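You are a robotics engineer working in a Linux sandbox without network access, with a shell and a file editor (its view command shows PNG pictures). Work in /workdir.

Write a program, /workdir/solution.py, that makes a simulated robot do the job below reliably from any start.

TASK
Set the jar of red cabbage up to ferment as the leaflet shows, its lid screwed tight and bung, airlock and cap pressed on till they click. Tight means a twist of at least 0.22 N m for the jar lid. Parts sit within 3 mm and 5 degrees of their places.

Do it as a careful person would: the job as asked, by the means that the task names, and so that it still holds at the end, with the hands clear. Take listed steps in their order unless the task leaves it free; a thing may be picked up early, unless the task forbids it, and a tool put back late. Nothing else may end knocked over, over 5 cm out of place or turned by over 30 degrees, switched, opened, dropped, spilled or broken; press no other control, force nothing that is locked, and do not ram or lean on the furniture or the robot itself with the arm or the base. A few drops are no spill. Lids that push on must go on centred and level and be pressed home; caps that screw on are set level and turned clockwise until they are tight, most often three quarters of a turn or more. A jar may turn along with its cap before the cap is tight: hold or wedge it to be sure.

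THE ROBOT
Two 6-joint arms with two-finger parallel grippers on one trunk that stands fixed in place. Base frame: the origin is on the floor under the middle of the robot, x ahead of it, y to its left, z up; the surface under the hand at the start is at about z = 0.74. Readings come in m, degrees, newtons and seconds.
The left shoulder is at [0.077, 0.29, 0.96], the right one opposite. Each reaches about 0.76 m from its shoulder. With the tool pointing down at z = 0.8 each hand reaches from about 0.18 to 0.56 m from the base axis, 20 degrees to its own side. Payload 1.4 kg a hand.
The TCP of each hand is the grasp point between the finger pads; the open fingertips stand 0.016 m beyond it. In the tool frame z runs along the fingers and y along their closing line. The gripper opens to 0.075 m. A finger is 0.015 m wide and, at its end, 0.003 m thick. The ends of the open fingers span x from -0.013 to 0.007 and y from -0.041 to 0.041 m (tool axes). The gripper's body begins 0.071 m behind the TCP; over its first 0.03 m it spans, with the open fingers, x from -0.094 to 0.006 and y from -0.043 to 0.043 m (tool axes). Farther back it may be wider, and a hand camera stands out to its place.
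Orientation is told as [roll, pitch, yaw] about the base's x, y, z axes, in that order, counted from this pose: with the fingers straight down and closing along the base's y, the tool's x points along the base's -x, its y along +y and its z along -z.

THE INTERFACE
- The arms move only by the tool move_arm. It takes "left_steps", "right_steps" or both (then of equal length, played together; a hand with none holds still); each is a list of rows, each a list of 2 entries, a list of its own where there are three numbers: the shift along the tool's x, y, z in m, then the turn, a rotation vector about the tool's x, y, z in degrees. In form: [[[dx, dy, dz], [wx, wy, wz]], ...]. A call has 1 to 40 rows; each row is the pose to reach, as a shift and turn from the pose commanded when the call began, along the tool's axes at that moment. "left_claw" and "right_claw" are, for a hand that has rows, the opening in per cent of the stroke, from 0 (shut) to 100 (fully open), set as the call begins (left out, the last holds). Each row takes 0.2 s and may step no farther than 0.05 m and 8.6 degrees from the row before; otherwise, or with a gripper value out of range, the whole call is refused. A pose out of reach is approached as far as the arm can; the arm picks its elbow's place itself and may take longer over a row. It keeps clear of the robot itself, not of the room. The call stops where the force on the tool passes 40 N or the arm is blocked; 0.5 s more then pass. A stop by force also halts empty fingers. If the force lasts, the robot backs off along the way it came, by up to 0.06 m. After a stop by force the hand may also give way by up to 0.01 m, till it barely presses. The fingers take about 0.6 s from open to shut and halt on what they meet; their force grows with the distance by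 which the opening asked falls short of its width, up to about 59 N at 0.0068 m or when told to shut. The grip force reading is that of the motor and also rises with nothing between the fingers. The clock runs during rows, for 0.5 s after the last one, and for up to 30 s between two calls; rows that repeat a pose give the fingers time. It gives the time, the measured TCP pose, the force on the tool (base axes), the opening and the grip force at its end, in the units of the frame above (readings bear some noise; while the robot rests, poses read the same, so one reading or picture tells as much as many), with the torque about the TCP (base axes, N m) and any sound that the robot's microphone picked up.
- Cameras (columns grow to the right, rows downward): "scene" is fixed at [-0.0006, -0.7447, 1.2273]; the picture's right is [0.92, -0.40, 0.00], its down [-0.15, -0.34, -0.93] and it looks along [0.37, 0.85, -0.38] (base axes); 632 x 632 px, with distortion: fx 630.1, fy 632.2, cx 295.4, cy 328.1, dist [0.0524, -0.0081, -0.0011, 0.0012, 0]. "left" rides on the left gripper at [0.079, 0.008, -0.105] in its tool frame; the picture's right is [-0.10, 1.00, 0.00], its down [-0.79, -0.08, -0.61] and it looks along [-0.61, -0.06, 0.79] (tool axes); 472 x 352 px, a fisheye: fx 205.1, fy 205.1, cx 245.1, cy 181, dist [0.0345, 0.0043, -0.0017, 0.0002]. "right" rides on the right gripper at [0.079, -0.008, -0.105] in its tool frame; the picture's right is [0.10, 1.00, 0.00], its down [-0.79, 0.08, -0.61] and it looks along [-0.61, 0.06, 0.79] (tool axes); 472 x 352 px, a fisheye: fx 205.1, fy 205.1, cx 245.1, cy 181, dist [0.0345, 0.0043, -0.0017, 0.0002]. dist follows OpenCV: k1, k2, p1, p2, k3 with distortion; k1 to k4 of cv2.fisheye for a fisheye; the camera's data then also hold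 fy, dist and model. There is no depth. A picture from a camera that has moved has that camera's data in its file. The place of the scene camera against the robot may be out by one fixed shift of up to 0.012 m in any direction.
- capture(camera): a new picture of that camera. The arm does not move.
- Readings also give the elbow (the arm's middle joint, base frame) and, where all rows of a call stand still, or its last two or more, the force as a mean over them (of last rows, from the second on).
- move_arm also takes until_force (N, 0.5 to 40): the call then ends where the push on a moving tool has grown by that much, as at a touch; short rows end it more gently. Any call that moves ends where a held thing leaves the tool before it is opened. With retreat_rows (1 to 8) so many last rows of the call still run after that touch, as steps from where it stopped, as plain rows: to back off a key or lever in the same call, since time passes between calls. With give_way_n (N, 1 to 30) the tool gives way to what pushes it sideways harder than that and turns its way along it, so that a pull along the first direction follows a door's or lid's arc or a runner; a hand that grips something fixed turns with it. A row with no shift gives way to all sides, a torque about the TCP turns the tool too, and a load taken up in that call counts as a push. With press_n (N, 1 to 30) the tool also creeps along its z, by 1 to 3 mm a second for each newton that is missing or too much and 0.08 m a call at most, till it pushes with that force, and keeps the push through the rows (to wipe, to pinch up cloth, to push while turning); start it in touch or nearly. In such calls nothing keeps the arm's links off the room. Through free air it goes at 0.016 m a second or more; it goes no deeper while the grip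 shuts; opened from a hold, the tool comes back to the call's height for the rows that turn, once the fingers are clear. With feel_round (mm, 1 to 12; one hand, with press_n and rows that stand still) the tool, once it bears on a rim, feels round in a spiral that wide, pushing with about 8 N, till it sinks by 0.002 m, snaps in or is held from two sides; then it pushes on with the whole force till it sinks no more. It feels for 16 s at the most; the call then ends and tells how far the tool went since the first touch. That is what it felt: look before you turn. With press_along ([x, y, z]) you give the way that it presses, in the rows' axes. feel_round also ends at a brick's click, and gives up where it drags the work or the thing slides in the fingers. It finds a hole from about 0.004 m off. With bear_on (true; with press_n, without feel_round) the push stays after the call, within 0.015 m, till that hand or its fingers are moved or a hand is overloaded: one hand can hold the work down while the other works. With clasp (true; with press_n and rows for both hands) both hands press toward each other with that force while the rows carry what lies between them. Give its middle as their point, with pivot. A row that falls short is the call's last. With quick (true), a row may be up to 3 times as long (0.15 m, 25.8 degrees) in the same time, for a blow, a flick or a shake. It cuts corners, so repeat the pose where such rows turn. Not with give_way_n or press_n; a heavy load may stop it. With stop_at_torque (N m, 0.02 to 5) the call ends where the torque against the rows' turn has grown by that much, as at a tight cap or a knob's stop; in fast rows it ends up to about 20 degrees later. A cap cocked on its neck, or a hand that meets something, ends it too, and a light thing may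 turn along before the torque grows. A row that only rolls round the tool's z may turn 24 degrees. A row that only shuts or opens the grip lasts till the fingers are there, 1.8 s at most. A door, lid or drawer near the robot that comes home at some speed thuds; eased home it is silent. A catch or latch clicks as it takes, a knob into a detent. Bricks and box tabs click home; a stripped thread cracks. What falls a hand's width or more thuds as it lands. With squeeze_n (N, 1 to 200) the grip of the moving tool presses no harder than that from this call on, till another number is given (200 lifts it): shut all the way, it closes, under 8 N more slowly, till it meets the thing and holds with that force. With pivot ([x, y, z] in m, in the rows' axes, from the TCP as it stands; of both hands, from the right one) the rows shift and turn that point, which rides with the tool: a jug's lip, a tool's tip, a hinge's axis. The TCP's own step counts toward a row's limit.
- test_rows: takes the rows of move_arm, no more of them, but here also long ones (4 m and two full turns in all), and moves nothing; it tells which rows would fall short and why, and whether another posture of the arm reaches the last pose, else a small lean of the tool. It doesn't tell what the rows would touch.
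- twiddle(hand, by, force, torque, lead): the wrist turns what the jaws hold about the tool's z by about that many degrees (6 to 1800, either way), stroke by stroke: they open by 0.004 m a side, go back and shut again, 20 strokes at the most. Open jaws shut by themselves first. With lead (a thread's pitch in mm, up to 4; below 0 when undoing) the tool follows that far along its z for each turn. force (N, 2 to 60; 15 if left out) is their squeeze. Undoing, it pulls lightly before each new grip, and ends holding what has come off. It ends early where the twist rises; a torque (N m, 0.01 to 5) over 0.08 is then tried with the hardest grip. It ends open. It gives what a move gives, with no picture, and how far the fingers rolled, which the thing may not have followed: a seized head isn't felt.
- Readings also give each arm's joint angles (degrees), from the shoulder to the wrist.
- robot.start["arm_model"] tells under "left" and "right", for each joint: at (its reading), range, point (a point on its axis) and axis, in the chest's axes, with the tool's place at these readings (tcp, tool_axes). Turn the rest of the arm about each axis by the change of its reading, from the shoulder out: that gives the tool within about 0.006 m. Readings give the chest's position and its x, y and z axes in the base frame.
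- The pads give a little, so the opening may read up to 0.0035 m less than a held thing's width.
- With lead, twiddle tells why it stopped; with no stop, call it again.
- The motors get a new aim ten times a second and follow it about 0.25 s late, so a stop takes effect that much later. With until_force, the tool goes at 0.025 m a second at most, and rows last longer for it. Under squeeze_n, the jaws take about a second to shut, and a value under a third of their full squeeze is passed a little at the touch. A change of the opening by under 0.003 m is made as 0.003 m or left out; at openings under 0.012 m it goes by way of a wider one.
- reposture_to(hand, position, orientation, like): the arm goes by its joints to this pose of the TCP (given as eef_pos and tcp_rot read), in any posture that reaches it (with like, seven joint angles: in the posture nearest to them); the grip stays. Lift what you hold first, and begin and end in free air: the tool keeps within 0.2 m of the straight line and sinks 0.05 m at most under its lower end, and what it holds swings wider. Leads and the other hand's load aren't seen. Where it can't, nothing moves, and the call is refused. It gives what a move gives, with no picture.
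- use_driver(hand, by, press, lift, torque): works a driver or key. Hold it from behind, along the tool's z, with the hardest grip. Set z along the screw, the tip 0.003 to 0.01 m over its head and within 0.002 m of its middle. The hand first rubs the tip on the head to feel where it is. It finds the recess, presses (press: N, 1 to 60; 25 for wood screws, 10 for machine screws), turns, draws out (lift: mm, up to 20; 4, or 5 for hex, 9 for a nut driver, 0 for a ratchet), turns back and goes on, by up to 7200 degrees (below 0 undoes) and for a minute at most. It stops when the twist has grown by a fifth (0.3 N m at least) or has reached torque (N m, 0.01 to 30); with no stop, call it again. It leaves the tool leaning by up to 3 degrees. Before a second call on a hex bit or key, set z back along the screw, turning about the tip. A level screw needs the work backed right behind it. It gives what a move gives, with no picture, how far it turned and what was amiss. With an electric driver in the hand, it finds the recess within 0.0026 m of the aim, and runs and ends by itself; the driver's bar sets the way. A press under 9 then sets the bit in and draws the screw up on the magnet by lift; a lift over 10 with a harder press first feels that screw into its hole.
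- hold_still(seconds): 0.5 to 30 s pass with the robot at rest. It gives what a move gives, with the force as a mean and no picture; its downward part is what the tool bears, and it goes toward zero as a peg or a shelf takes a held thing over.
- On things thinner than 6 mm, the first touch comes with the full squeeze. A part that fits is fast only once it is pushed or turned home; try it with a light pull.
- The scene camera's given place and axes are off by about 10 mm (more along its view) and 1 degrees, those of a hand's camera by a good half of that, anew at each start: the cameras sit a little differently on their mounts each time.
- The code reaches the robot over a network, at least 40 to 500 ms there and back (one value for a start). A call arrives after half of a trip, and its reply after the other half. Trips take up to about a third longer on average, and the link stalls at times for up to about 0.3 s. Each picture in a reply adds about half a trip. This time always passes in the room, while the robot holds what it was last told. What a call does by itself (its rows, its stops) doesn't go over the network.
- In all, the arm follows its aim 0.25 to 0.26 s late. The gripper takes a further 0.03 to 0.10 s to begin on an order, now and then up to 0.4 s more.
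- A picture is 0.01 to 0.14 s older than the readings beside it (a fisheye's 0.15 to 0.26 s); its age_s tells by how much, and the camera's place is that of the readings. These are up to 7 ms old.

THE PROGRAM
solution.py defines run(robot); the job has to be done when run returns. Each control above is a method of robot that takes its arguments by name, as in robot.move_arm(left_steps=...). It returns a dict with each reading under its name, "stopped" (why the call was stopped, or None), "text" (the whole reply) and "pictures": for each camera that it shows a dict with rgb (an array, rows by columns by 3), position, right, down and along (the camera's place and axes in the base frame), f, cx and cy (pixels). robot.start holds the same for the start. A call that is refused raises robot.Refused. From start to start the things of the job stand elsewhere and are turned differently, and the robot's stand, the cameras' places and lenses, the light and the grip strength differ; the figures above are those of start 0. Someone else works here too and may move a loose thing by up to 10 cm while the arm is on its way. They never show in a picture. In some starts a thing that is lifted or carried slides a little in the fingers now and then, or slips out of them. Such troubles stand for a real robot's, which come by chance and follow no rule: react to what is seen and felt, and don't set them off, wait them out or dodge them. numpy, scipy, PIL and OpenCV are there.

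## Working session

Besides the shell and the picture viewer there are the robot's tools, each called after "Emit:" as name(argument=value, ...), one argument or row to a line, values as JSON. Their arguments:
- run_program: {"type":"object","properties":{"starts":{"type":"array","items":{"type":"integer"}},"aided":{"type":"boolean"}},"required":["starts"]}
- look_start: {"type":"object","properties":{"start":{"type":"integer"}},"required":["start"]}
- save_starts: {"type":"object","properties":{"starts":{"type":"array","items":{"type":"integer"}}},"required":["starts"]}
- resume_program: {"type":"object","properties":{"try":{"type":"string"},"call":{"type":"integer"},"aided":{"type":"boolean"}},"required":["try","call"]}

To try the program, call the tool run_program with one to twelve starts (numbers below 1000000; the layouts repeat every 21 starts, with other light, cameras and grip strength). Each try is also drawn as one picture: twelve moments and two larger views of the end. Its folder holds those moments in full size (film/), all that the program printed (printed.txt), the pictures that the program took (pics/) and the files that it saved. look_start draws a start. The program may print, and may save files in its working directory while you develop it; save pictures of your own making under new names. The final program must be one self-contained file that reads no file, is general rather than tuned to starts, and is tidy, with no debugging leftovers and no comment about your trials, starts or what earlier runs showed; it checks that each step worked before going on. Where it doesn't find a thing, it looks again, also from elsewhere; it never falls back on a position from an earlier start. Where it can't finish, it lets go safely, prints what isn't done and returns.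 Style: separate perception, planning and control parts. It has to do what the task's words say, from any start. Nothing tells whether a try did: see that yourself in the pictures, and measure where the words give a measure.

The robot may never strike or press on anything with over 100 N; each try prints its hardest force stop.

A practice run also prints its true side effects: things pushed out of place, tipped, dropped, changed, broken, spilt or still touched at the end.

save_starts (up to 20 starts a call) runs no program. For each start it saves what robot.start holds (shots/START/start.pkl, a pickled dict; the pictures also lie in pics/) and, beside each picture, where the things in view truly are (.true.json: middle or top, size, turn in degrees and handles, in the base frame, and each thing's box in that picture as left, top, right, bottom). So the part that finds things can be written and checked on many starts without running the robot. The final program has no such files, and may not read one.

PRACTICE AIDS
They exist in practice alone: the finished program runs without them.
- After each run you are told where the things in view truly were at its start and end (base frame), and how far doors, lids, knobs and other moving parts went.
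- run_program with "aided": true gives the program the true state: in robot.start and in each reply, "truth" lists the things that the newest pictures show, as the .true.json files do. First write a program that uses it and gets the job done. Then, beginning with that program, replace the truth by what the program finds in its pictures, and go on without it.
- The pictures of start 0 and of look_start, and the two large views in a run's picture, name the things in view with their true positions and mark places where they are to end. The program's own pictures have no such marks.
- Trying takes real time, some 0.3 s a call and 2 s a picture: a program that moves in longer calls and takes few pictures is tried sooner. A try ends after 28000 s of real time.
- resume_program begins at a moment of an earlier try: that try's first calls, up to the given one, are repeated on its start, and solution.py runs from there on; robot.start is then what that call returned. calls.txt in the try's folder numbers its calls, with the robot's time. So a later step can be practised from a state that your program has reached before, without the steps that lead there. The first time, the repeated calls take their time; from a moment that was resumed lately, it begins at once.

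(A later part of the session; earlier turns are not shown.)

```bash
cd /workdir; cat src/20_vision.py; cat dev/build.py; cat dev/full.py
```

```text
# =============================================================================
# Perception: pictures, outlines and the map
# =============================================================================

# Hue (degrees), its tolerance and the range of saturation, with the table's colour taken as white.
COLOURS = {
    "jar": (182, 30, 0.12, 9), "cabbage": (-42, 38, 0.08, 9), "grid": (-100, 28, 0.03, 0.125),
    "weight": (-110, 13, 0.19, 9), "lid": (182, 25, 0.17, 9), "bung": (53, 10, 0.38, 9),
    "airlock": (-120, 28, 0.07, 0.45), "float": (80, 12, 0.28, 9), "cap": (26, 14, 0.33, 9),
    "stand": (62, 14, 0.11, 0.33), "paper": (-100, 40, 0.03, 0.13), "sunk float": (112, 32, 0.04, 0.25),
}
OPAQUE = ("grid", "weight", "lid", "bung", "float", "cap")

Edges = namedtuple("Edges", "points pixels normals")


class View:
    """One picture of a hand's camera with its fisheye lens, split into colour channels."""

    def __init__(self, picture):
        self.rgb = picture["rgb"]
        self.focal = np.array([picture["f"], picture["fy"]])
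        self.centre = np.array([picture["cx"], picture["cy"]])
        self.lens = np.r_[picture["dist"][3::-1], 1]
        axes = np.array([picture["right"], picture["down"], picture["along"]]).T
        self.given_pose = pose(Rotation.from_matrix(axes).as_matrix(), picture["position"])
        self.pose = self.given_pose

    def balance(self, white):
        colour = (self.rgb / white).astype(np.float32)
        r, g, b = np.moveaxis(colour, 2, 0)
        warm, yellow = (r - g) / 2, (r + g - 2 * b) * 0.2887
        self.linear = colour ** 2.2
        self.light = (r + g + b) / 3
        self.saturation = np.hypot(warm, yellow) / (self.light + 0.02)
        self.hue = np.degrees(np.arctan2(yellow, warm))
        self.robot = (self.light < 0.33) & (self.saturation < 0.2)
        self.hand = cv2.dilate(cv2.erode(self.robot.astype(np.uint8), np.ones((3, 3))), np.ones((7, 7))) > 0
        self.table = (self.saturation < 0.04) & (self.light > 0.55)
        self.masks = {}

    def table_colour(self):
        """Median colour of the bright pixels where the table should be; None if little shows."""
        x, y = np.meshgrid(np.arange(0.25, 0.65, 0.01), np.arange(-0.4, 0.5, 0.01))
        pixels = self.project(np.c_[x.ravel(), y.ravel(), np.full(x.size, TABLE_Z)])
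        colours = self.sample(self.rgb, pixels).astype(float)
        warm = (colours[:, 0] > 1.02 * colours[:, 2]) & (colours.min(1) > 0.68 * colours.max(1))
        colours = colours[warm & (colours[:, 2] > 75)]
        if len(colours) < 60:
            return None
        light = colours.sum(1)
        return np.median(colours[light > 0.7 * np.percentile(light, 85)], 0)

    def mask(self, kind):
        if kind not in self.masks:
            hue, tolerance, low, high = COLOURS[kind]
            darkest = 0.7 if kind in ("grid", "paper") else 0.15
            self.masks[kind] = ((np.abs((self.hue - hue + 180) % 360 - 180) < tolerance)
                                & (self.saturation > low) & (self.saturation < high)
                                & (self.light > darkest))
        return self.masks[kind]

    def pixels_of(self, X):
        """Pixels of points given in the camera's axes."""
        aside = np.hypot(X[..., 0], X[..., 1]) + 1e-12
        angle = np.arctan2(aside, X[..., 2])
        scale = angle * np.polyval(self.lens, angle * angle) / aside
        return X[..., :2] * scale[..., None] * self.focal + self.centre

    def rays_of(self, pixels):
        """Unit rays in the camera's axes."""
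        pixels = np.asarray(pixels, float)
        flat = (pixels - self.centre) / self.focal
        for _ in range(6):
            angle = length(flat)[..., None]
            rays = np.concatenate([unit(flat) * np.sin(angle), np.cos(angle)], -1)
            flat = flat + 0.9 * (pixels - self.pixels_of(rays)) / self.focal
        return rays

    def project(self, points):
        return self.pixels_of(carry(inverse(self.pose), points))

    def on_plane(self, pixels, z):
        rays = self.rays_of(pixels) @ self.pose[:3, :3].T
        reach = (z - self.pose[2, 3]) / np.minimum(rays[..., 2:], -1e-3)
        return self.pose[:3, 3] + rays * reach

    @staticmethod
    def sample(image, pixels):
        """Interpolated values of an image; zero outside it."""
        if image.dtype == bool:
            image = image.astype(np.float32)
        flat = np.clip(pixels.reshape(-1, 2), -9, 9999).astype(np.float32)
        padded = np.resize(flat, (-(-max(len(flat), 1) // 256), 256, 2))
        values = cv2.remap(image, padded, None, cv2.INTER_LINEAR)
        values = values.reshape(-1, *image.shape[2:])[:len(flat)]
        return values.reshape(*pixels.shape[:-1], *image.shape[2:])


def ray_depths(shape, origin, rays):
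    """Distance along each ray to a stack of cylinders, in the stack's axes; infinite for a miss."""
    depth = np.full(len(rays), np.inf)
    a = rays[:, 0] ** 2 + rays[:, 1] ** 2 + 1e-12
    b = rays[:, :2] @ origin[:2]
    rise = np.where(np.abs(rays[:, 2]) < 1e-9, 1e-9, rays[:, 2])
    for radius, bottom, top in shape:
        gap = b * b - a * (origin[:2] @ origin[:2] - radius ** 2)
        root = np.sqrt(np.maximum(gap, 0))
        ends = np.sort([(bottom - origin[2]) / rise, (top - origin[2]) / rise], 0)
        enter, leave = np.maximum((-b - root) / a, ends[0]), np.minimum((root - b) / a, ends[1])
        depth = np.minimum(depth, np.where((gap > 0) & (leave > np.maximum(enter, 0)), enter, np.inf))
    return depth


def rim_points(radius, z, count):
    a = np.arange(count) * 2 * np.pi / count
    points = np.c_[radius * np.cos(a), radius * np.sin(a), np.full(count, z)]
    return points, np.c_[-np.sin(a), np.cos(a), np.zeros(count)]


def outline(view, shape, T):
    """Points on the silhouette of a shape at pose T in the camera: own axes, pixels, outward normals."""
    eye = inverse(T)[:3, 3]
    distance, aside = np.linalg.norm(eye), np.hypot(eye[0], eye[1])
    density = view.focal[0] / distance / 1.5
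    parts = []
    for radius, bottom, top in shape:
        count = int(np.clip(2 * np.pi * radius * density, 12, 140))
        parts += [rim_points(radius, z, count) for z in (bottom, top)]
        if aside > radius:
            count = int(np.clip((top - bottom) * density * aside / distance, 1, 40))
            heights = bottom + (top - bottom) * (np.arange(count) + 0.5) / count
            for a in np.arctan2(eye[1], eye[0]) + np.array([-1, 1]) * np.arccos(radius / aside):
                points = np.outer(heights, UP) + radius * np.array([np.cos(a), np.sin(a), 0])
                parts.append((points, np.tile(UP, (count, 1))))
    points, tangents = (np.vstack(column) for column in zip(*parts))
    pixels = view.pixels_of(carry(T, points))
    normals = unit(view.pixels_of(carry(T, points + 1e-4 * tangents)) - pixels) @ [[0, -1], [1, 0]]
    beside = view.rays_of(np.vstack([pixels + 0.3 * normals, pixels - 0.3 * normals])) @ T[:3, :3]
    ahead, behind = np.isfinite(ray_depths(shape, eye, beside)).reshape(2, -1)
    normals[ahead] *= -1
    keep = ahead != behind
    return points[keep], pixels[keep], normals[keep]


def search_lines(pixels, normals, reach):
    offsets = np.arange(-reach - 3, reach + 3.01, 0.5)
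    return offsets, pixels[:, None] + normals[:, None] * offsets[:, None]


def slopes_of(profiles):
    slopes = np.zeros_like(profiles)
    slopes[:, 2:-2] = profiles[:, 4:] + profiles[:, 3:-1] - profiles[:, 1:-3] - profiles[:, :-4]
    return slopes


def between(inside, outside):
    """The places on each search line that have an inside shortly before and an outside shortly after them."""
    return np.pad(inside[:, :-12] & outside[:, 12:] & outside[:, 10:-2], ((0, 0), (6, 6)))


def peaks_of(slopes):
    return np.pad((slopes[:, 1:-1] >= slopes[:, 2:]) & (slopes[:, 1:-1] >= slopes[:, :-2]), ((0, 0), (1, 1)))


def best_edges(points, pixels, normals, offsets, slopes, merits):
    """The best peak of slope on each search line that has one; merits weigh the places."""
    scores = slopes * merits * peaks_of(slopes) * (1 - 0.5 * np.abs(offsets) / offsets[-1])
    best, near = scores.argmax(1).clip(3, len(offsets) - 4), np.arange(-3, 4)
    peak = np.take_along_axis(slopes, best[:, None] + near, 1)
    peak = np.maximum(peak - 0.6 * peak[:, 3:4], 0)
    offset, found = offsets[best] + 0.5 * (peak @ near) / (peak.sum(1) + 1e-9), scores.max(1) > 0
    return Edges(points[found], (pixels + normals * offset[:, None])[found], normals[found])


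def edge_profiles(view, kind, lines, colours):
    """Along each line of pixels, a value that rises where a thing ends, and which pixels are the thing's."""
    if kind == "airlock":
        warmth = np.log((colours[..., 0] + 0.01) / (colours[..., 2] + 0.01))
        step = warmth - np.median(warmth[:, -4:], 1, keepdims=True)
        return 0.4 * np.clip(step, -0.45, 0.1), (step < -0.2) & (warmth < -0.25)
    if kind == "cabbage":
        red, blue = (np.log((colours[..., channel] + 0.01) / (colours[..., 1] + 0.01)) for channel in (0, 2))
        return -0.3 * np.tanh((red - 0.2) / 0.1), (red > 0.2) & (blue > -0.05)
    own = view.sample(view.mask(kind), lines) > 0.5
    if kind == "sunk float":
        return 0.4 * np.log((colours[..., 2] + 0.01) / (colours[..., 1] + 0.01)), own
    if kind == "grid" or not own.any():
        return -0.6 * colours[..., 2], own
    deep = own[:, :-4] & own[:, 4:]
    tint = unit(np.median(unit(colours[:, :-4][deep] if deep.any() else colours[own]), 0))
    return np.linalg.norm(colours - (colours @ tint)[..., None] * tint, axis=2), own


class EdgeSearch:
    """Search lines across the silhouette of a thing expected at pose T in the camera; screens may hide some.

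    counts tells how many lines are in sight, and on how many the thing's own colour ends.
    By contrast, an opaque thing is also measured where a sheen or a like background hides its colour.
    """

    def __init__(self, view, kind, T, reach, screens=(), by_contrast=False):
        points, pixels, normals = outline(view, SHAPES[kind], T)
        shown = (view.sample(view.light, pixels + 3 * normals) > 0.05) & (view.sample(view.hand, pixels) < 0.5)
        distances = length(carry(T, points))
        for shape, other, behind in screens:
            rays = view.rays_of(pixels[shown] + normals[shown]) @ other[:3, :3]
            shown[shown] = ray_depths(shape, inverse(other)[:3, 3], rays) > distances[shown] + behind
        self.expected = Edges(points[shown], pixels[shown], normals[shown])
        self.offsets, lines = search_lines(pixels[shown], normals[shown], reach)
        colours = view.sample(view.linear, lines)
        profiles, own = edge_profiles(view, kind, lines, colours)
        free = (view.sample(view.robot, lines) < 0.3) & (view.sample(view.light, lines) > 0.1)
        self.slopes, ends = slopes_of(profiles), between(own, free & ~own)
        self.merits = ends & (self.slopes > 0.08)
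        self.strengths = 1.0 * self.merits
        self.counts = (shown.sum(), (self.merits & peaks_of(self.slopes)).any(1).sum())
        if by_contrast and kind in OPAQUE:
            self.slopes = length(slopes_of(colours))
            contrasts = between(free, free) * self.slopes / (length(colours) + 0.02)
            self.merits = (contrasts > 0.2) * (1 + ends)
            self.strengths = np.minimum(contrasts / 0.6, 1) * (0.8 + 0.2 * ends)

    def edges(self):
        return best_edges(*self.expected, self.offsets, self.slopes, self.merits)

    def support(self, moves):
        """The share of the outline that lies on an edge for each row of moves along the search lines."""
        peaks = self.strengths * peaks_of(self.slopes)
        nearness = np.exp(-(self.offsets - self.offsets[:, None]) ** 2 / 2)
        marks = (peaks[:, None] * nearness).max(2)
        columns = np.round(2 * (moves - self.offsets[0])).astype(int).clip(0, len(self.offsets) - 1)
        return marks[np.arange(len(marks)), columns].sum(1) / max(len(marks), 1)


def edge_slopes(view, edges, T):
    """How far each edge moves along its normal for a nudge of the pose T, in the camera's axes."""
    X = carry(T, edges.points)
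    moved = view.pixels_of(X[None] + 1e-6 * np.eye(3)[:, None]) - view.pixels_of(X)
    gradient = (moved * edges.normals).sum(2).T / 1e-6
    return np.c_[gradient, np.cross(X - T[:3, 3], gradient)]


def edge_misfit(view, edges, T):
    return ((view.pixels_of(carry(T, edges.points)) - edges.pixels) * edges.normals).sum(1)


def edge_information(view, edges, T, tolerance, slack=0.15, give=0.0):
    """Normal equations of the edges for a nudge of the pose T, in the camera's axes.

    The outline as a whole may be shifted by about slack pixels, and swollen, tapered or stretched by give more.
    """
    misfit, slopes = edge_misfit(view, edges, T), edge_slopes(view, edges, T)
    heights = edges.points[:, 2] - edges.points[:, 2].mean()
    J = np.c_[slopes, edges.normals, np.ones(len(misfit)), heights / (heights.std() + 2 * MM),
              np.abs(slopes[:, :3] @ T[:3, 2]) / length(slopes[:, :3])]
    weights = 1 / (1 + (misfit / tolerance) ** 2) ** 2 / max(tolerance, 0.6) ** 2
    H, g = J.T * weights @ J, J.T * weights @ misfit
    gain = np.linalg.solve(H[6:, 6:] + np.diag((slack + give * np.array([0, 0, 1, 0.5, 0.5])) ** -2.0), H[6:, :6]).T
    return H[:6, :6] - gain @ H[6:, :6], g[:6] - gain @ g[6:]


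def finger_outline(opening):
    """The outer and inner edge of each finger as the hand's camera sees them, with the side that is free."""
    z_outer, z_inner = np.linspace(13, -44, 40), np.linspace(16, -20, 20)
    thickness = np.interp(-z_outer, np.arange(-16, 49, 8), [2.4, 3.6, 5, 6.2, 8.1, 11.6, 14.8, 18, 21.2])
    flare = np.interp(-z_inner, np.arange(-16, 25, 10), [-5.3, -14.9, -22.4, -28.5, -37.3])
    half = opening / 2 / MM
    for side in (-1, 1):
        yield np.c_[7 + 0.0091 * (16 - z_outer), side * (half + thickness), z_outer] * MM, side
        x, z = np.r_[np.linspace(3, -5.3, 6)[:-1], flare], np.r_[np.full(5, 16), z_inner]
        yield np.c_[x, np.full(25, side * (half + 0.4)), z] * MM, -side


def calibrate_mount(views, opening, given):
    """True pose of a hand's camera in the tool, from where its pictures show the fingers."""
    tool, total = inverse(given), np.zeros(6)
    prior = np.diag(1 / np.repeat([5 * MM, 0.35 * DEG], 3) ** 2)
    for reach in (16, 12, 8, 5, 3, 2, 2):
        sightings = []
        for view in views:
            parts = []
            for points, side in finger_outline(opening):
                pixels = view.pixels_of(carry(tool, points))
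                normals = unit(np.gradient(pixels, axis=0)) @ [[0, -1], [1, 0]]
                normals *= np.sign(normals[:, :1]) * side
                offsets, lines = search_lines(pixels, normals, reach)
                light = view.sample(view.linear, lines).mean(2)
                slopes = slopes_of(light)
                merits = between(light < 0.09, light > 0.15) & (slopes > 0.05)
                parts.append(best_edges(points, pixels, normals, offsets, slopes, merits))
            if any(len(part.points) for part in parts):
                sightings.append((view, Edges(*(np.vstack(column) for column in zip(*parts)))))
        for _ in range(3):
            H, g = prior.copy(), prior @ total
            for view, edges in sightings:
                information, pull = edge_information(view, edges, tool, reach / 2.5)
                H, g = H + information, g + pull
            total = total - np.linalg.solve(H, g)
            tool = nudged(inverse(given), total)
    return inverse(tool)


def silhouette(view, kind, T):
    """Filled outline of a thing at the base pose T, as a mask of the picture."""
    image = np.zeros(view.light.shape, np.uint8)
    for radius, bottom, top in SHAPES[kind]:
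        points = np.vstack([rim_points(radius, z, 20)[0] for z in (bottom, top)])
        pixels = np.clip(view.project(carry(T, points)), -999, 1999)
        cv2.fillConvexPoly(image, cv2.convexHull((pixels * 8).astype(np.int32)), 1, shift=3)
    return image > 0


Blob = namedtuple("Blob", "pixel place size region")


def find_blobs(view, kind, smallest=0.5, largest=1.4, toppled=False):
    """Patches of a thing's colour that lie on the table and have about its size, standing or toppled."""
    mask = view.mask(kind).astype(np.uint8)
    if kind in ("grid", "airlock", "cabbage"):
        mask = cv2.morphologyEx(mask, cv2.MORPH_CLOSE, np.ones((3, 3), np.uint8))
    if kind in ("grid", "airlock", "stand"):
        mask = cv2.morphologyEx(mask, cv2.MORPH_OPEN, np.ones((3, 3), np.uint8))
    blobs = []
    for contour in cv2.findContours(mask, cv2.RETR_EXTERNAL, cv2.CHAIN_APPROX_NONE)[0]:
        moments = cv2.moments(contour)
        if moments["m00"] < 15:
            continue
        pixel = np.array([moments["m10"], moments["m01"]]) / moments["m00"]
        place = view.on_plane(pixel, TABLE_Z + blob_height(kind))
        if not (0.05 < place[0] < 0.95 and abs(place[1]) < 0.75):
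            continue
        region = cv2.drawContours(np.zeros_like(mask), [contour], 0, 1, -1)
        poses = [lying(kind, place, yaw) for yaw in (0, 1.6)] if toppled or kind == "airlock" else [standing(place)]
        size = region.sum() / max(np.mean([silhouette(view, kind, T).sum() for T in poses]), 1)
        if not smallest < size < largest:
            continue
        near, far = (cv2.dilate(region, np.ones((n, n), np.uint8)) > 0 for n in (7, 11))
        if view.table[far & ~near].mean() > (0.25 if kind == "cabbage" else 0.4):
            blobs.append(Blob(pixel, place, size, region > 0))
    return blobs


def blob_height(kind):
    """Height over the table of the point that the middle of a thing's patch shows."""
    return {"airlock": 0.017, "grid": 0.004, "cabbage": 0.055}.get(kind, height_of(kind) / 2)


import glob,sys
def source(): return ''.join(open(f).read() for f in sorted(glob.glob('/workdir/src/*.py'))).rstrip()+'\n'
if __name__=='__main__':
    s=source()
    open('/workdir/dev/sol.py','w').write(s)
    if len(sys.argv)>1 and sys.argv[1]=='final': open('/workdir/solution.py','w').write(s)
    elif len(sys.argv)>1: open('/workdir/solution.py','w').write(s+'\n\n'+open('/workdir/dev/harness.py').read()+''.join(open(f).read() for f in sys.argv[2:]))
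def steps(job):
    job.survey();job.spy.say('lost',job.lost);checkpoint(job,'survey')
    for name in PARTS:
        job.spy.say('=====',name)
        job.complete(name);job.spy.say('=====',compare(job,name));checkpoint(job,name.replace(' ',''))
    job.finish()
def run(robot): guarded(fresh(robot),steps)
```

```bash
cd /workdir; cat dev/harness.py; cat dev/ov.py; cat dev/rel.py; cat /tmp/ed.py
```

```text
# ---------------------------------------------------------------- dev harness
import pickle as _pk, sys as _sys, traceback as _tb, time as _time
np.set_printoptions(precision=1,suppress=True,linewidth=200)
_NM={'pickle weight':'weight','jar lid':'lid','rubber bung':'bung','airlock float':'float','airlock cap':'cap','pickling jar':'jar','pressing grid':'grid','airlock':'airlock','airlock stand':'stand','leaflet':'leaflet'}
class Spy:
    def __init__(s,robot):
        s._r=robot;s.start=robot.start;s.Refused=robot.Refused;s.n=0;s.log=[('start',{},robot.start)];s.f=open('trace.txt','w');s.truth=robot.start.get('truth');s.looks=[];s.events=[]
    def say(s,*a):
        print(*a,file=s.f,flush=True)
    def __getattr__(s,name):
        fn=getattr(s._r,name)
        def call(**kw):
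            r=fn(**kw);s.n+=1;s.log.append((name,kw,r));s.truth=r.get('truth',s.truth)
            if name=='capture': s.say('#%d capture %s'%(s.n,kw['camera']));return r
            sd='left' if 'left_steps' in kw or kw.get('hand')=='left' else 'right'
            rows=kw.get(sd+'_steps');o={k:(np.round(v,2).tolist() if not isinstance(v,str) else v) for k,v in kw.items() if not k.endswith('_steps')}
            extra={k:v for k,v in r.items() if not k.startswith(('left','right','chest')) and k not in('t','text','pictures','truth','stopped')}
            s.say('#%d t%.0f %s %s n%d d%s %s -> p%s F%s M%s w%.1f g%.0f %s %s'%(s.n,r['t'],name[:4],sd[0],len(rows or []),np.array(rows[-1][0])*1000 if rows else '',o or '',np.array(r[sd+'_eef_pos'])*1000,np.array(r.get(sd+'_mean force',r[sd+'_force'])),r[sd+'_ft_torque'],r[sd+'_grip_width']*1000,r[sd+'_grasp_force'],'STOP '+str(r['stopped']) if r['stopped'] else '',extra or ''))
            return r
        return call
    def close(s):
        _pk.dump(s.log,open('log.pkl','wb'));_pk.dump(s.looks,open('looks.pkl','wb'));_pk.dump(s.events,open('events.pkl','wb'))
def state_of(job):
    w=job.world
    d={k:v for k,v in w.__dict__.items() if k!='things'}
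    d['things']={n:dict(t.__dict__) for n,t in w.things.items()}
    return _pk.loads(_pk.dumps(dict(world=d,rig={k:v for k,v in job.rig.__dict__.items() if k in('opening','white','given_mounts')},job={k:v for k,v in job.__dict__.items() if k not in('world','rig','first','spy')})))
def world_from(d,w=None):
    w=w or World();w.__dict__.update(_pk.loads(_pk.dumps(d)));th=w.things;w.things={}
    for n,x in th.items():
        t=Thing(x['kind'],x['pose']);t.__dict__.update(x);w.things[n]=t
    return w
def checkpoint(job,tag):
    _pk.dump(state_of(job),open('state_%s.pkl'%tag,'wb'));job.spy.say('== checkpoint',tag,job.spy.n)
def restore(robot,path):
    st=_pk.load(open('/workdir/runs/'+path,'rb'));spy=Spy(robot)
    pics=_pk.load(open('/workdir/shots/0/start.pkl','rb'))['pictures']
    spy.start=dict(robot.start,pictures=pics)
    job=Job(spy);job.spy=spy;job.lost=set();job.searched=set();world_from(st['world'],job.world);job.rig.__dict__.update(st['rig']);job.__dict__.update(st['job']);job.rig._note(robot.start);job.rig.aim=dict(job.rig.read)
    return job
def fresh(robot):
    spy=Spy(robot);job=Job(spy);job.spy=spy;return job
def true_of(job,name):
    if not job.spy.truth or name not in job.world.things: return None
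    k=job.world.things[name].kind;m=middle_of(k,job.rig.pose_of(name))
    c=[x for x in job.spy.truth if _NM.get(x['name'])==k]
    return min(c,key=lambda x:np.linalg.norm(np.array(x['centre'])-m)) if c else None
def compare(job,name,ref='jar'):
    a,b=true_of(job,name),true_of(job,ref)
    if a is None or b is None: return name+' no truth'
    T=job.rig.pose_of(name);est=(middle_of(job.world.things[name].kind,T)-job.rig.pose_of(ref)[:3,3])*1000
    tr=(np.array(a['centre'])-np.r_[b['centre'][:2],b['foot_top_z'][0]])*1000
    return '%s true%s tilt%s est%s tilt%.1f err%s'%(name,tr,a['tilt'],est,angle_between(T[:3,2],UP)/DEG,est-tr)
World.doubt=lambda self,name: np.sqrt(np.diag(self.covariance)[self.slots[name]])
_DEPTH=[0]
def _wrap(name):
    fn=getattr(World,name)
    def f(self,*a,**k):
        job=_JOB[0]
        if job is not None and not _DEPTH[0]: job.spy.events.append((name,job.spy.n,_pk.loads(_pk.dumps((a,k)))))
        _DEPTH[0]+=1
        try: return fn(self,*a,**k)
        finally: _DEPTH[0]-=1
    setattr(World,name,f)
for _n in('put','loosen','grip','let_go','attach','slide','set_looks'): _wrap(_n)
_capture=Rig.capture
def _spy_capture(self,*c):
    m=_capture(self,*c);m.n=self.robot.n;m.white=dict(self.white);return m
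Rig.capture=_spy_capture
_observe=World.observe
def _spy_observe(self,moments,*a,**k):
    job=_JOB[0]
    if job is not None: job.spy.events.append(('observe',job.spy.n,[dict(n=getattr(m,'n',0),q=m.q,cams=list(m.views),white=getattr(m,'white',dict(job.rig.white))) for m in moments]))
    if job is None or len(moments)>1: return _observe(self,moments,*a,**k)
    before=state_of(job)['world'];r=_observe(self,moments,*a,**k);m=moments[0]
    job.spy.looks.append(dict(n=job.spy.n,q=m.q,cams=list(m.views),white=dict(job.rig.white),before=before,after=state_of(job)['world']))
    job.spy.say('   seen',' '.join('%s.%s:%d/%d'%(c[0],n.replace('weight ','w') if k!='cabbage' else 'cab',v[1],v[0]) for (c,n,k),v in m.counts.items() if v[0]>15))
    for n,t in self.things.items():
        if t.holder: job.spy.say('   held',compare(job,n),'inhand',carry(t.pose,UP*GRIPS[t.kind].height)*1000,'sd',self.doubt(n)[:3]*1000)
    if _sys._getframe(2).f_code.co_name=='check': job.spy.say('   check',compare(job,job.stack[-1]),m.shares(job.stack[-1]))
    return r
World.observe=_spy_observe
def _tell(cls,name):
    fn=getattr(cls,name)
    def f(self,*a,**k):
        if _JOB[0] is not None: _JOB[0].spy.say('--',name,*[x for x in a if isinstance(x,str)])
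        return fn(self,*a,**k)
    setattr(cls,name,f)
for _n in('scan','tug','put_down','press_again','grasp','bring','enter','press_home','screw_lid','recover'): _tell(Job,_n)
_tell(World,'has_moved')
_fs=World.follow_slide
def _spy_fs(self,name,view,height):
    a=self.things[name].pose;_DEPTH[0]+=1
    try: _fs(self,name,view,height)
    finally: _DEPTH[0]-=1
    b=self.things[name].pose
    if a is not b and _JOB[0] is not None: _JOB[0].spy.say('   slid',(carry(b,UP*height)-carry(a,UP*height))*1000,twist_between(a,b)[4]/DEG)
World.follow_slide=_spy_fs
_JOB=[None]
def guarded(job,fn):
    _JOB[0]=job
    try: fn(job)
    except Trouble as t: print('GAVE UP',t);job.finish()
    except Exception: _tb.print_exc(limit=-3,file=_sys.stdout)
    finally: job.spy.close()

_print=print
def print(*a,**k):
    _print(*a,**k)
    if _JOB[0] is not None and 'file' not in k: _JOB[0].spy.say('!!',*a)
import sys,pickle
sys.path.insert(0,'/workdir/dev')
from sol import *
np.set_printoptions(precision=2,suppress=True,linewidth=190)
def world_from(d):
    w=World();w.__dict__.update(pickle.loads(pickle.dumps(d)));th=w.things;w.things={}
    for n,x in th.items():
        t=Thing(x['kind'],x['pose']);t.__dict__.update(x);w.things[n]=t
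    return w
def load(run):
    return pickle.load(open(f'/workdir/runs/{run}/log.pkl','rb')),{l['n']:l for l in pickle.load(open(f'/workdir/runs/{run}/looks.pkl','rb'))}
def moment(log,l,when='after'):
    w=world_from(l[when]);views={}
    for k,c in enumerate(l['cams'][::-1]):
        v=View(log[l['n']-k][2]['pictures'][c]);v.balance(l['white'][c]);views[c]=v
    m=Moment(l['q'],views);w.aim_views(m);return w,m
def canvas(v,sc): return cv2.resize(v.rgb[...,::-1],None,fx=sc,fy=sc,interpolation=cv2.INTER_CUBIC)
def dots(im,px,sc,col):
    for p in px:
        p=((p+0.5)*sc-0.5)
        if 0<=p[0]<im.shape[1]-1 and 0<=p[1]<im.shape[0]-1: im[int(round(p[1])),int(round(p[0]))]=col
if __name__=='__main__':
    run,sc,crop,cols=sys.argv[1],int(sys.argv[2]),list(map(int,sys.argv[3].split(','))),int(sys.argv[4]);log,looks=load(run);ims=[]
    for n in sys.argv[5:]:
        w,m=moment(log,looks[int(n)])
        for c,v in m.views.items():
            im=canvas(v,sc)
            for name,t in w.things.items():
                T=inverse(v.pose)@w.pose_of(name,m.q)
                for k in w.things[name].looks:
                    dots(im,outline(v,SHAPES[k],T)[1],sc,(0,255,255))
                if name=='jar':
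                    for r,z in((0.043,.15),(0.048,.15)): dots(im,v.pixels_of(carry(T,rim_points(r,z,90)[0])),sc,(0,0,255))
            im=im[crop[1]*sc:crop[3]*sc,crop[0]*sc:crop[2]*sc].copy();cv2.putText(im,f'{n} {c}',(4,14),0,0.5,(0,255,255),1);ims.append(im)
    while len(ims)%cols: ims.append(ims[0]*0)
    cv2.imwrite('/workdir/pics/m.png',np.vstack([np.hstack(ims[i:i+cols]) for i in range(0,len(ims),cols)]))
"""rel.py name run... : truth of a part against the jar while it is near the axis"""
import pickle,numpy as np,sys
for run in sys.argv[2:]:
    log=pickle.load(open(f'/workdir/runs/{run}/log.pkl','rb'));last=None;out=[]
    for n,(nm,kw,r) in enumerate(log):
        j=[x for x in r.get('truth',[]) if x['name']=='pickling jar']
        if not j: continue
        j=np.array(j[0]['centre'])*[1,1,0]+[0,0,.74]
        t=[(*np.round((np.array(x['centre'])-j)*1000).astype(int).tolist(),x['tilt']) for x in r['truth'] if any(x['name'].endswith(k) for k in sys.argv[1].split(','))]
        t=[x for x in t if abs(x[0])<9 and abs(x[1])<9]
        if t and t!=last: out.append('%d%s:%s'%(n,'*' if any('claw' in k for k in kw) else '',str(t).replace(' ','')[1:-1]));last=t
    print(run,' '.join(out))
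def sub(f,a,b,c=1):
    p='/workdir/src/'+f;s=open(p).read();assert s.count(a)==c,(f,a,s.count(a));open(p,'w').write(s.replace(a,b))
```

```bash
cd /workdir; grep -n "=====" runs/035_start76/trace.txt; awk '/===== float/{f=1} f{print}' runs/035_start76/trace.txt | cut -c1-260 | head -90
```

```text
27:===== grid
82:===== grid true[  1.   0. 123.] tilt0 est[  0.   0. 123.] tilt0.0 err[-1.  0.  0.]
84:===== weight 1
180:===== weight 1 true[  0.  -1. 112.] tilt0 est[  0.7   0.3 111.8] tilt0.0 err[ 0.7  1.3 -0.2]
182:===== weight 2
262:===== weight 2 true[  1.   0. 128.] tilt0 est[  0.9  -0.8 127.8] tilt0.0 err[-0.1 -0.8 -0.2]
264:===== lid
434:===== lid true[  0.   0. 155.] tilt0 est[  0.    0.  154.8] tilt0.0 err[ 0.   0.  -0.2]
436:===== bung
516:===== bung true[  0.   0. 172.] tilt0 est[ -0.1  -0.1 171.8] tilt0.0 err[-0.1 -0.1 -0.2]
518:===== airlock
610:===== airlock true[  0.   0. 205.] tilt0 est[  0.2  -0.  205. ] tilt0.0 err[ 0.2 -0.   0. ]
612:===== float
843:===== float true[ -1.  -3. 216.] tilt0 est[ -0.1  -0.1 215.8] tilt0.0 err[ 0.9  2.9 -0.2]
845:===== cap
1023:===== cap true[  0.   0. 240.] tilt0 est[  0.2   0.2 239.8] tilt0.0 err[ 0.2  0.2 -0.2]
===== float
-- grasp float left
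#421 t604 move r n27 d[ -60.9 -554.2  -52.8]  -> p[ 224.1 -494.8 1060. ] F[ 0.3 -0.4  0.1] M[0.01, 0.02, -0.01] w75.1 g0  
#422 t611 move l n28 d[137.7  73.8 333.3] {'left_claw': 50.67} -> p[ 214.3 -232.5  820.8] F[-0.8  1.9  0.5] M[0.03, 0.03, -0.02] w37.1 g0  
#423 capture left
   seen l.float:0/95
!! Fitting the float: the float isn't where it was.
-- recover
#424 t612 move l n3 d[ 1.1 -0.9  1.3]  -> p[ 213.3 -233.4  819.7] F[-0.6  1.2  0.3] M[0.0, 0.01, 0.0] w37.1 g0  
#425 t614 move l n7 d[-25.4   1.7 -41.6]  -> p[ 212.2 -233.2  867.5] F[-0.   0.7 -0.5] M[0.01, -0.02, 0.0] w37.1 g0  
#426 t616 move r n3 d[ 0.8 -0.2  0.3]  -> p[ 223.6 -494.8 1059.8] F[ 0.3 -0.1  0.1] M[-0.04, 0.02, -0.01] w75.1 g0  
-- scan
#427 t619 move l n15 d[ 206.3   28.4 -336.6] {'left_claw': 100.0} -> p[ 257.4  114.2 1050.8] F[ 0.6 -0.6  0.4] M[-0.03, 0.01, -0.02] w74.8 g0  
#428 capture left
#429 t622 move l n9 d[-56.1  78.7  -4.5] {'left_claw': 100.0} -> p[ 352.4  109.8 1058.9] F[-1.5  0.9 -1.2] M[0.0, 0.02, -0.04] w74.8 g0  
#430 capture left
#431 t624 move l n10 d[ 28.9 203.4   1.7] {'left_claw': 100.0} -> p[ 389.3  314.4 1051.3] F[1.2 0.3 1.2] M[-0.05, -0.03, 0.04] w74.8 g0  
#432 capture left
#433 t627 move l n12 d[104.7  50.5 -23.4] {'left_claw': 100.0} -> p[ 311.4  400.8 1050.5] F[ 0.1 -0.1 -0.4] M[0.02, -0.02, -0.01] w74.8 g0  
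#434 capture left
#435 t630 move l n8 d[ 10.4 127.8 -12.4]  -> p[ 224.2  495.2 1060.1] F[0.5 0.8 1. ] M[-0.04, -0.01, -0.02] w74.8 g0  
#436 t634 move r n19 d[262.2 269.1 -61.1] {'right_claw': 100.0} -> p[ 257.9 -115.6 1051.4] F[-0.8 -0.4 -0.7] M[0.0, 0.01, -0.01] w75.1 g0  
#437 capture right
#438 t637 move r n9 d[-56.9 -77.9  -4. ] {'right_claw': 100.0} -> p[ 351.9 -108.4 1060. ] F[-1.2 -0.6 -1.4] M[0.02, 0.02, 0.0] w75.1 g0  
#439 capture right
#440 t639 move r n10 d[  29.7 -204.1    2.3] {'right_claw': 100.0} -> p[ 389.4 -310.  1050.3] F[ 1.  -0.3  0.3] M[0.01, -0.01, -0.04] w75.1 g0  
#441 capture right
#442 t642 move r n12 d[105.5 -52.4 -24.1] {'right_claw': 100.0} -> p[ 310.8 -401.2 1051.6] F[ 1.  -0.4  0.7] M[-0.03, 0.0, 0.02] w75.1 g0  
#443 capture right
#444 t645 move r n8 d[  10.6 -127.4  -12. ]  -> p[ 222.9 -497.3 1060.4] F[ 0.7 -0.8  1. ] M[-0.02, 0.0, 0.01] w75.1 g0  
-- grasp float right
#445 t652 move r n24 d[233.8 113.3 199.8] {'right_claw': 42.67} -> p[ 209.8 -290.9  813.4] F[0.3 0.6 0.4] M[-0.01, 0.03, 0.04] w33.0 g0  
#446 capture right
   seen r.float:17/96 r.cap:40/40
-- has_moved float
!! Fitting the float: the float isn't where it was.
-- recover
#447 t654 move l n3 d[-0.  -0.2  0. ]  -> p[ 224.4  495.4 1060.3] F[-0.2  0.1  0.5] M[-0.01, 0.03, 0.02] w74.8 g0  
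#448 t656 move r n3 d[0.  0.1 0. ]  -> p[ 209.7 -290.9  813.4] F[ 0.  -0.4  0.6] M[-0.01, 0.01, -0.01] w33.0 g0  
#449 t658 move r n7 d[ 24.2   6.  -42.7]  -> p[ 209.  -290.9  861.9] F[-0.1 -0.3 -0.5] M[0.0, -0.03, 0.01] w33.0 g0  
-- scan
#450 t663 move r n23 d[270.9 -40.6 -80.5]  -> p[ 224.3 -495.2 1060.2] F[0.5 0.1 0.1] M[-0.01, 0.03, 0.02] w33.0 g0  
#451 t668 move l n21 d[ 163.  -286.   -43.4] {'left_claw': 100.0} -> p[ 334.7  182.  1060.8] F[-1.5 -0.  -1. ] M[0.01, -0.04, 0.01] w74.8 g0  
#452 capture left
#453 t670 move l n9 d[  0.3 100.1  -9.8] {'left_claw': 100.0} -> p[ 428.8  214.1 1069.5] F[-1.5  0.2 -1.1] M[-0.01, -0.01, -0.03] w74.8 g0  
#454 capture left
#455 t673 move l n11 d[-37.2 146.    6.1] {'left_claw': 100.0} -> p[ 540.4  316.5 1080.5] F[-2.3  0.4 -1.3] M[0.0, 0.04, -0.04] w74.8 g0  
#456 capture left
#457 t677 move l n16 d[ 93.9 155.6 -52.4] {'left_claw': 100.0} -> p[ 394.2  435.6 1059.9] F[1.7 0.9 1. ] M[-0.03, 0.01, 0.0] w74.8 g0  
#458 capture left
#459 t680 move l n12 d[117.8 -16.2 -49.9] {'left_claw': 100.0} -> p[ 283.7  501.  1059.8] F[0.8 0.7 1. ] M[0.0, 0.01, 0.0] w74.8 g0  
#460 capture left
#461 t682 move l n7 d[ 53.2  17.2 -19.8]  -> p[ 224.9  495.4 1059.3] F[0.7 0.4 0.8] M[0.05, 0.0, -0.01] w74.8 g0  
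#462 t687 move r n21 d[161.3 287.1 -43. ] {'right_claw': 100.0} -> p[ 335.8 -181.9 1059.6] F[-1.3 -0.1 -1. ] M[0.0, 0.02, -0.03] w74.8 g0  
#463 capture right
#464 t690 move r n9 d[  0.2 -99.6 -10.3] {'right_claw': 100.0} -> p[ 429.6 -214.1 1071.2] F[-1.9 -0.3 -1.5] M[0.0, -0.03, -0.01] w74.8 g0  
#465 capture right
#466 t692 move r n11 d[ -36.6 -145.8    6.4] {'right_claw': 100.0} -> p[ 539.5 -316.  1082.3] F[-0.8 -0.2 -0.3] M[-0.01, 0.0, 0.05] w74.8 g0  
#467 capture right
#468 t696 move r n16 d[  93.9 -155.8  -51.6] {'right_claw': 100.0} -> p[ 395.  -435.6 1060.2] F[-0.4  0.5 -1. ] M[-0.03, -0.03, 0.03] w74.8 g0  
#469 capture right
#470 t700 move r n12 d[118.   16.8 -50. ] {'right_claw': 100.0} -> p[ 283.6 -500.9 1060.2] F[ 1.1 -1.   1.1] M[0.02, -0.01, 0.03] w74.8 g0  
#471 capture right
#472 t702 move r n8 d[ 53.1 -17.2 -19.8]  -> p[ 225.1 -495.6 1060.5] F[ 0.7 -0.9  0.2] M[0.02, 0.0, 0.02] w74.8 g0  
-- grasp float right
#473 t709 move r n14 d[222.2 103.2 193.7] {'right_claw': 50.67} -> p[ 197.9 -305.3  815.6] F[-0.2 -0.1  0.2] M[-0.01, 0.01, 0.0] w39.4 g0  
#474 capture right
   seen r.cab:3/55 r.jar:53/68 r.float:52/52 r.cap:54/54
#475 t711 move r n5 d[-15.8   4.4  17.8]  -> p[ 199.3 -301.4  792.6] F[-0.8  0.2  0.3] M[-0.01, 0.01, 0.02] w39.4 g0  
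#476 capture right
   seen r.cab:1/46 r.jar:48/60 r.float:58/58 r.cap:55/57
#477 t712 move r n3 d[-7.4  0.2  8.9]  -> p[ 199.2 -301.3  780.9] F[-0.4 -0.2  0.5] M[-0.02, 0.02, 0.04] w39.4 g0  
#478 t715 move r n3 d[0. 0. 0.] {'squeeze_n': 15, 'right_claw': 0.0} -> p[ 198.7 -300.8  780.2] F[-0.3 -0.2  0.2] M[0.04, -0.01, 0.01] w21.4 g16  
#479 t716 move r n6 d[ 23.3  -0.4 -26.3]  -> p[ 198.5 -300.4  813.8] F[ 0.6 -0.1 -1.4] M[-0.01, -0.01, -0.03] w21.4 g16  
#480 capture right
   seen r.cab:2/59 r.jar:55/74 r.float:38/40 r.cap:56/56
   held float true[-183. -350.   52.] tilt0 est[-183.4 -350.3   52.3] tilt0.1 err[-0.4 -0.3  0.3] inhand [0.7 0.  7.1] sd [1.5 0.3 2.1]
-- bring float
#481 t724 move r n32 d[ 165.7  321.1 -225.8]  -> p[ 328.7    2.2 1088.1] F[-0.2 -0.9 -1.1] M[0.03, 0.01, 0.02] w21.4 g16  
#482 capture right
   seen r.cab:0/30 r.jar:2/43 r.lid:85/100 r.float:42/63 r.cap:42/42 r.airlock:13/58
   held float true[-47. -49. 323.] tilt1 est[-45.4 -49.5 323.8] tilt0.2 err[ 1.6 -0.5  0.8] inhand [0.8 0.1 7.1] sd [1.5 0.3 2. ]
#483 t726 move r n6 d[ -3.9 -57.9  49.9]  -> p[ 373.5   48.4 1051.8] F[-0.8 -1.6 -0.8] M[-0.02, -0.02, -0.01] w21.4 g17  
#484 t730 move l n23 d[ 131.4 -272.6  -27.9] {'left_claw': 100.0} -> p[ 346.6  224.8 1053.4] F[-0.6 -0.9  0.1] M[0.01, -0.01, 0.03] w74.8 g0  
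#485 capture left
#486 capture right
   seen l.cab:30/95 l.jar:30/73 l.lid:114/129 l.bung:7/18 l.float:32/34 l.cap:2/19 l.airlock:72/76 r.lid:84/125 r.float:39/56 r.cap:45/45 r.airlock:1/35
   held float true[ -2.  -2. 286.] tilt1 est[ -1.1  -3.3 286.6] tilt0.4 err[ 0.9 -1.3  0.6] inhand [0.7 0.  7.2] sd [0.8 0.3 1. ]
-- enter float
#487 t732 move r n4 d[-11.5  -0.1  14.8]  -> p[ 374.9   47.6 1030.7] F[0.2 2.3 0.6] M[-0.03, -0.02, 0.03] w21.4 g16  
```

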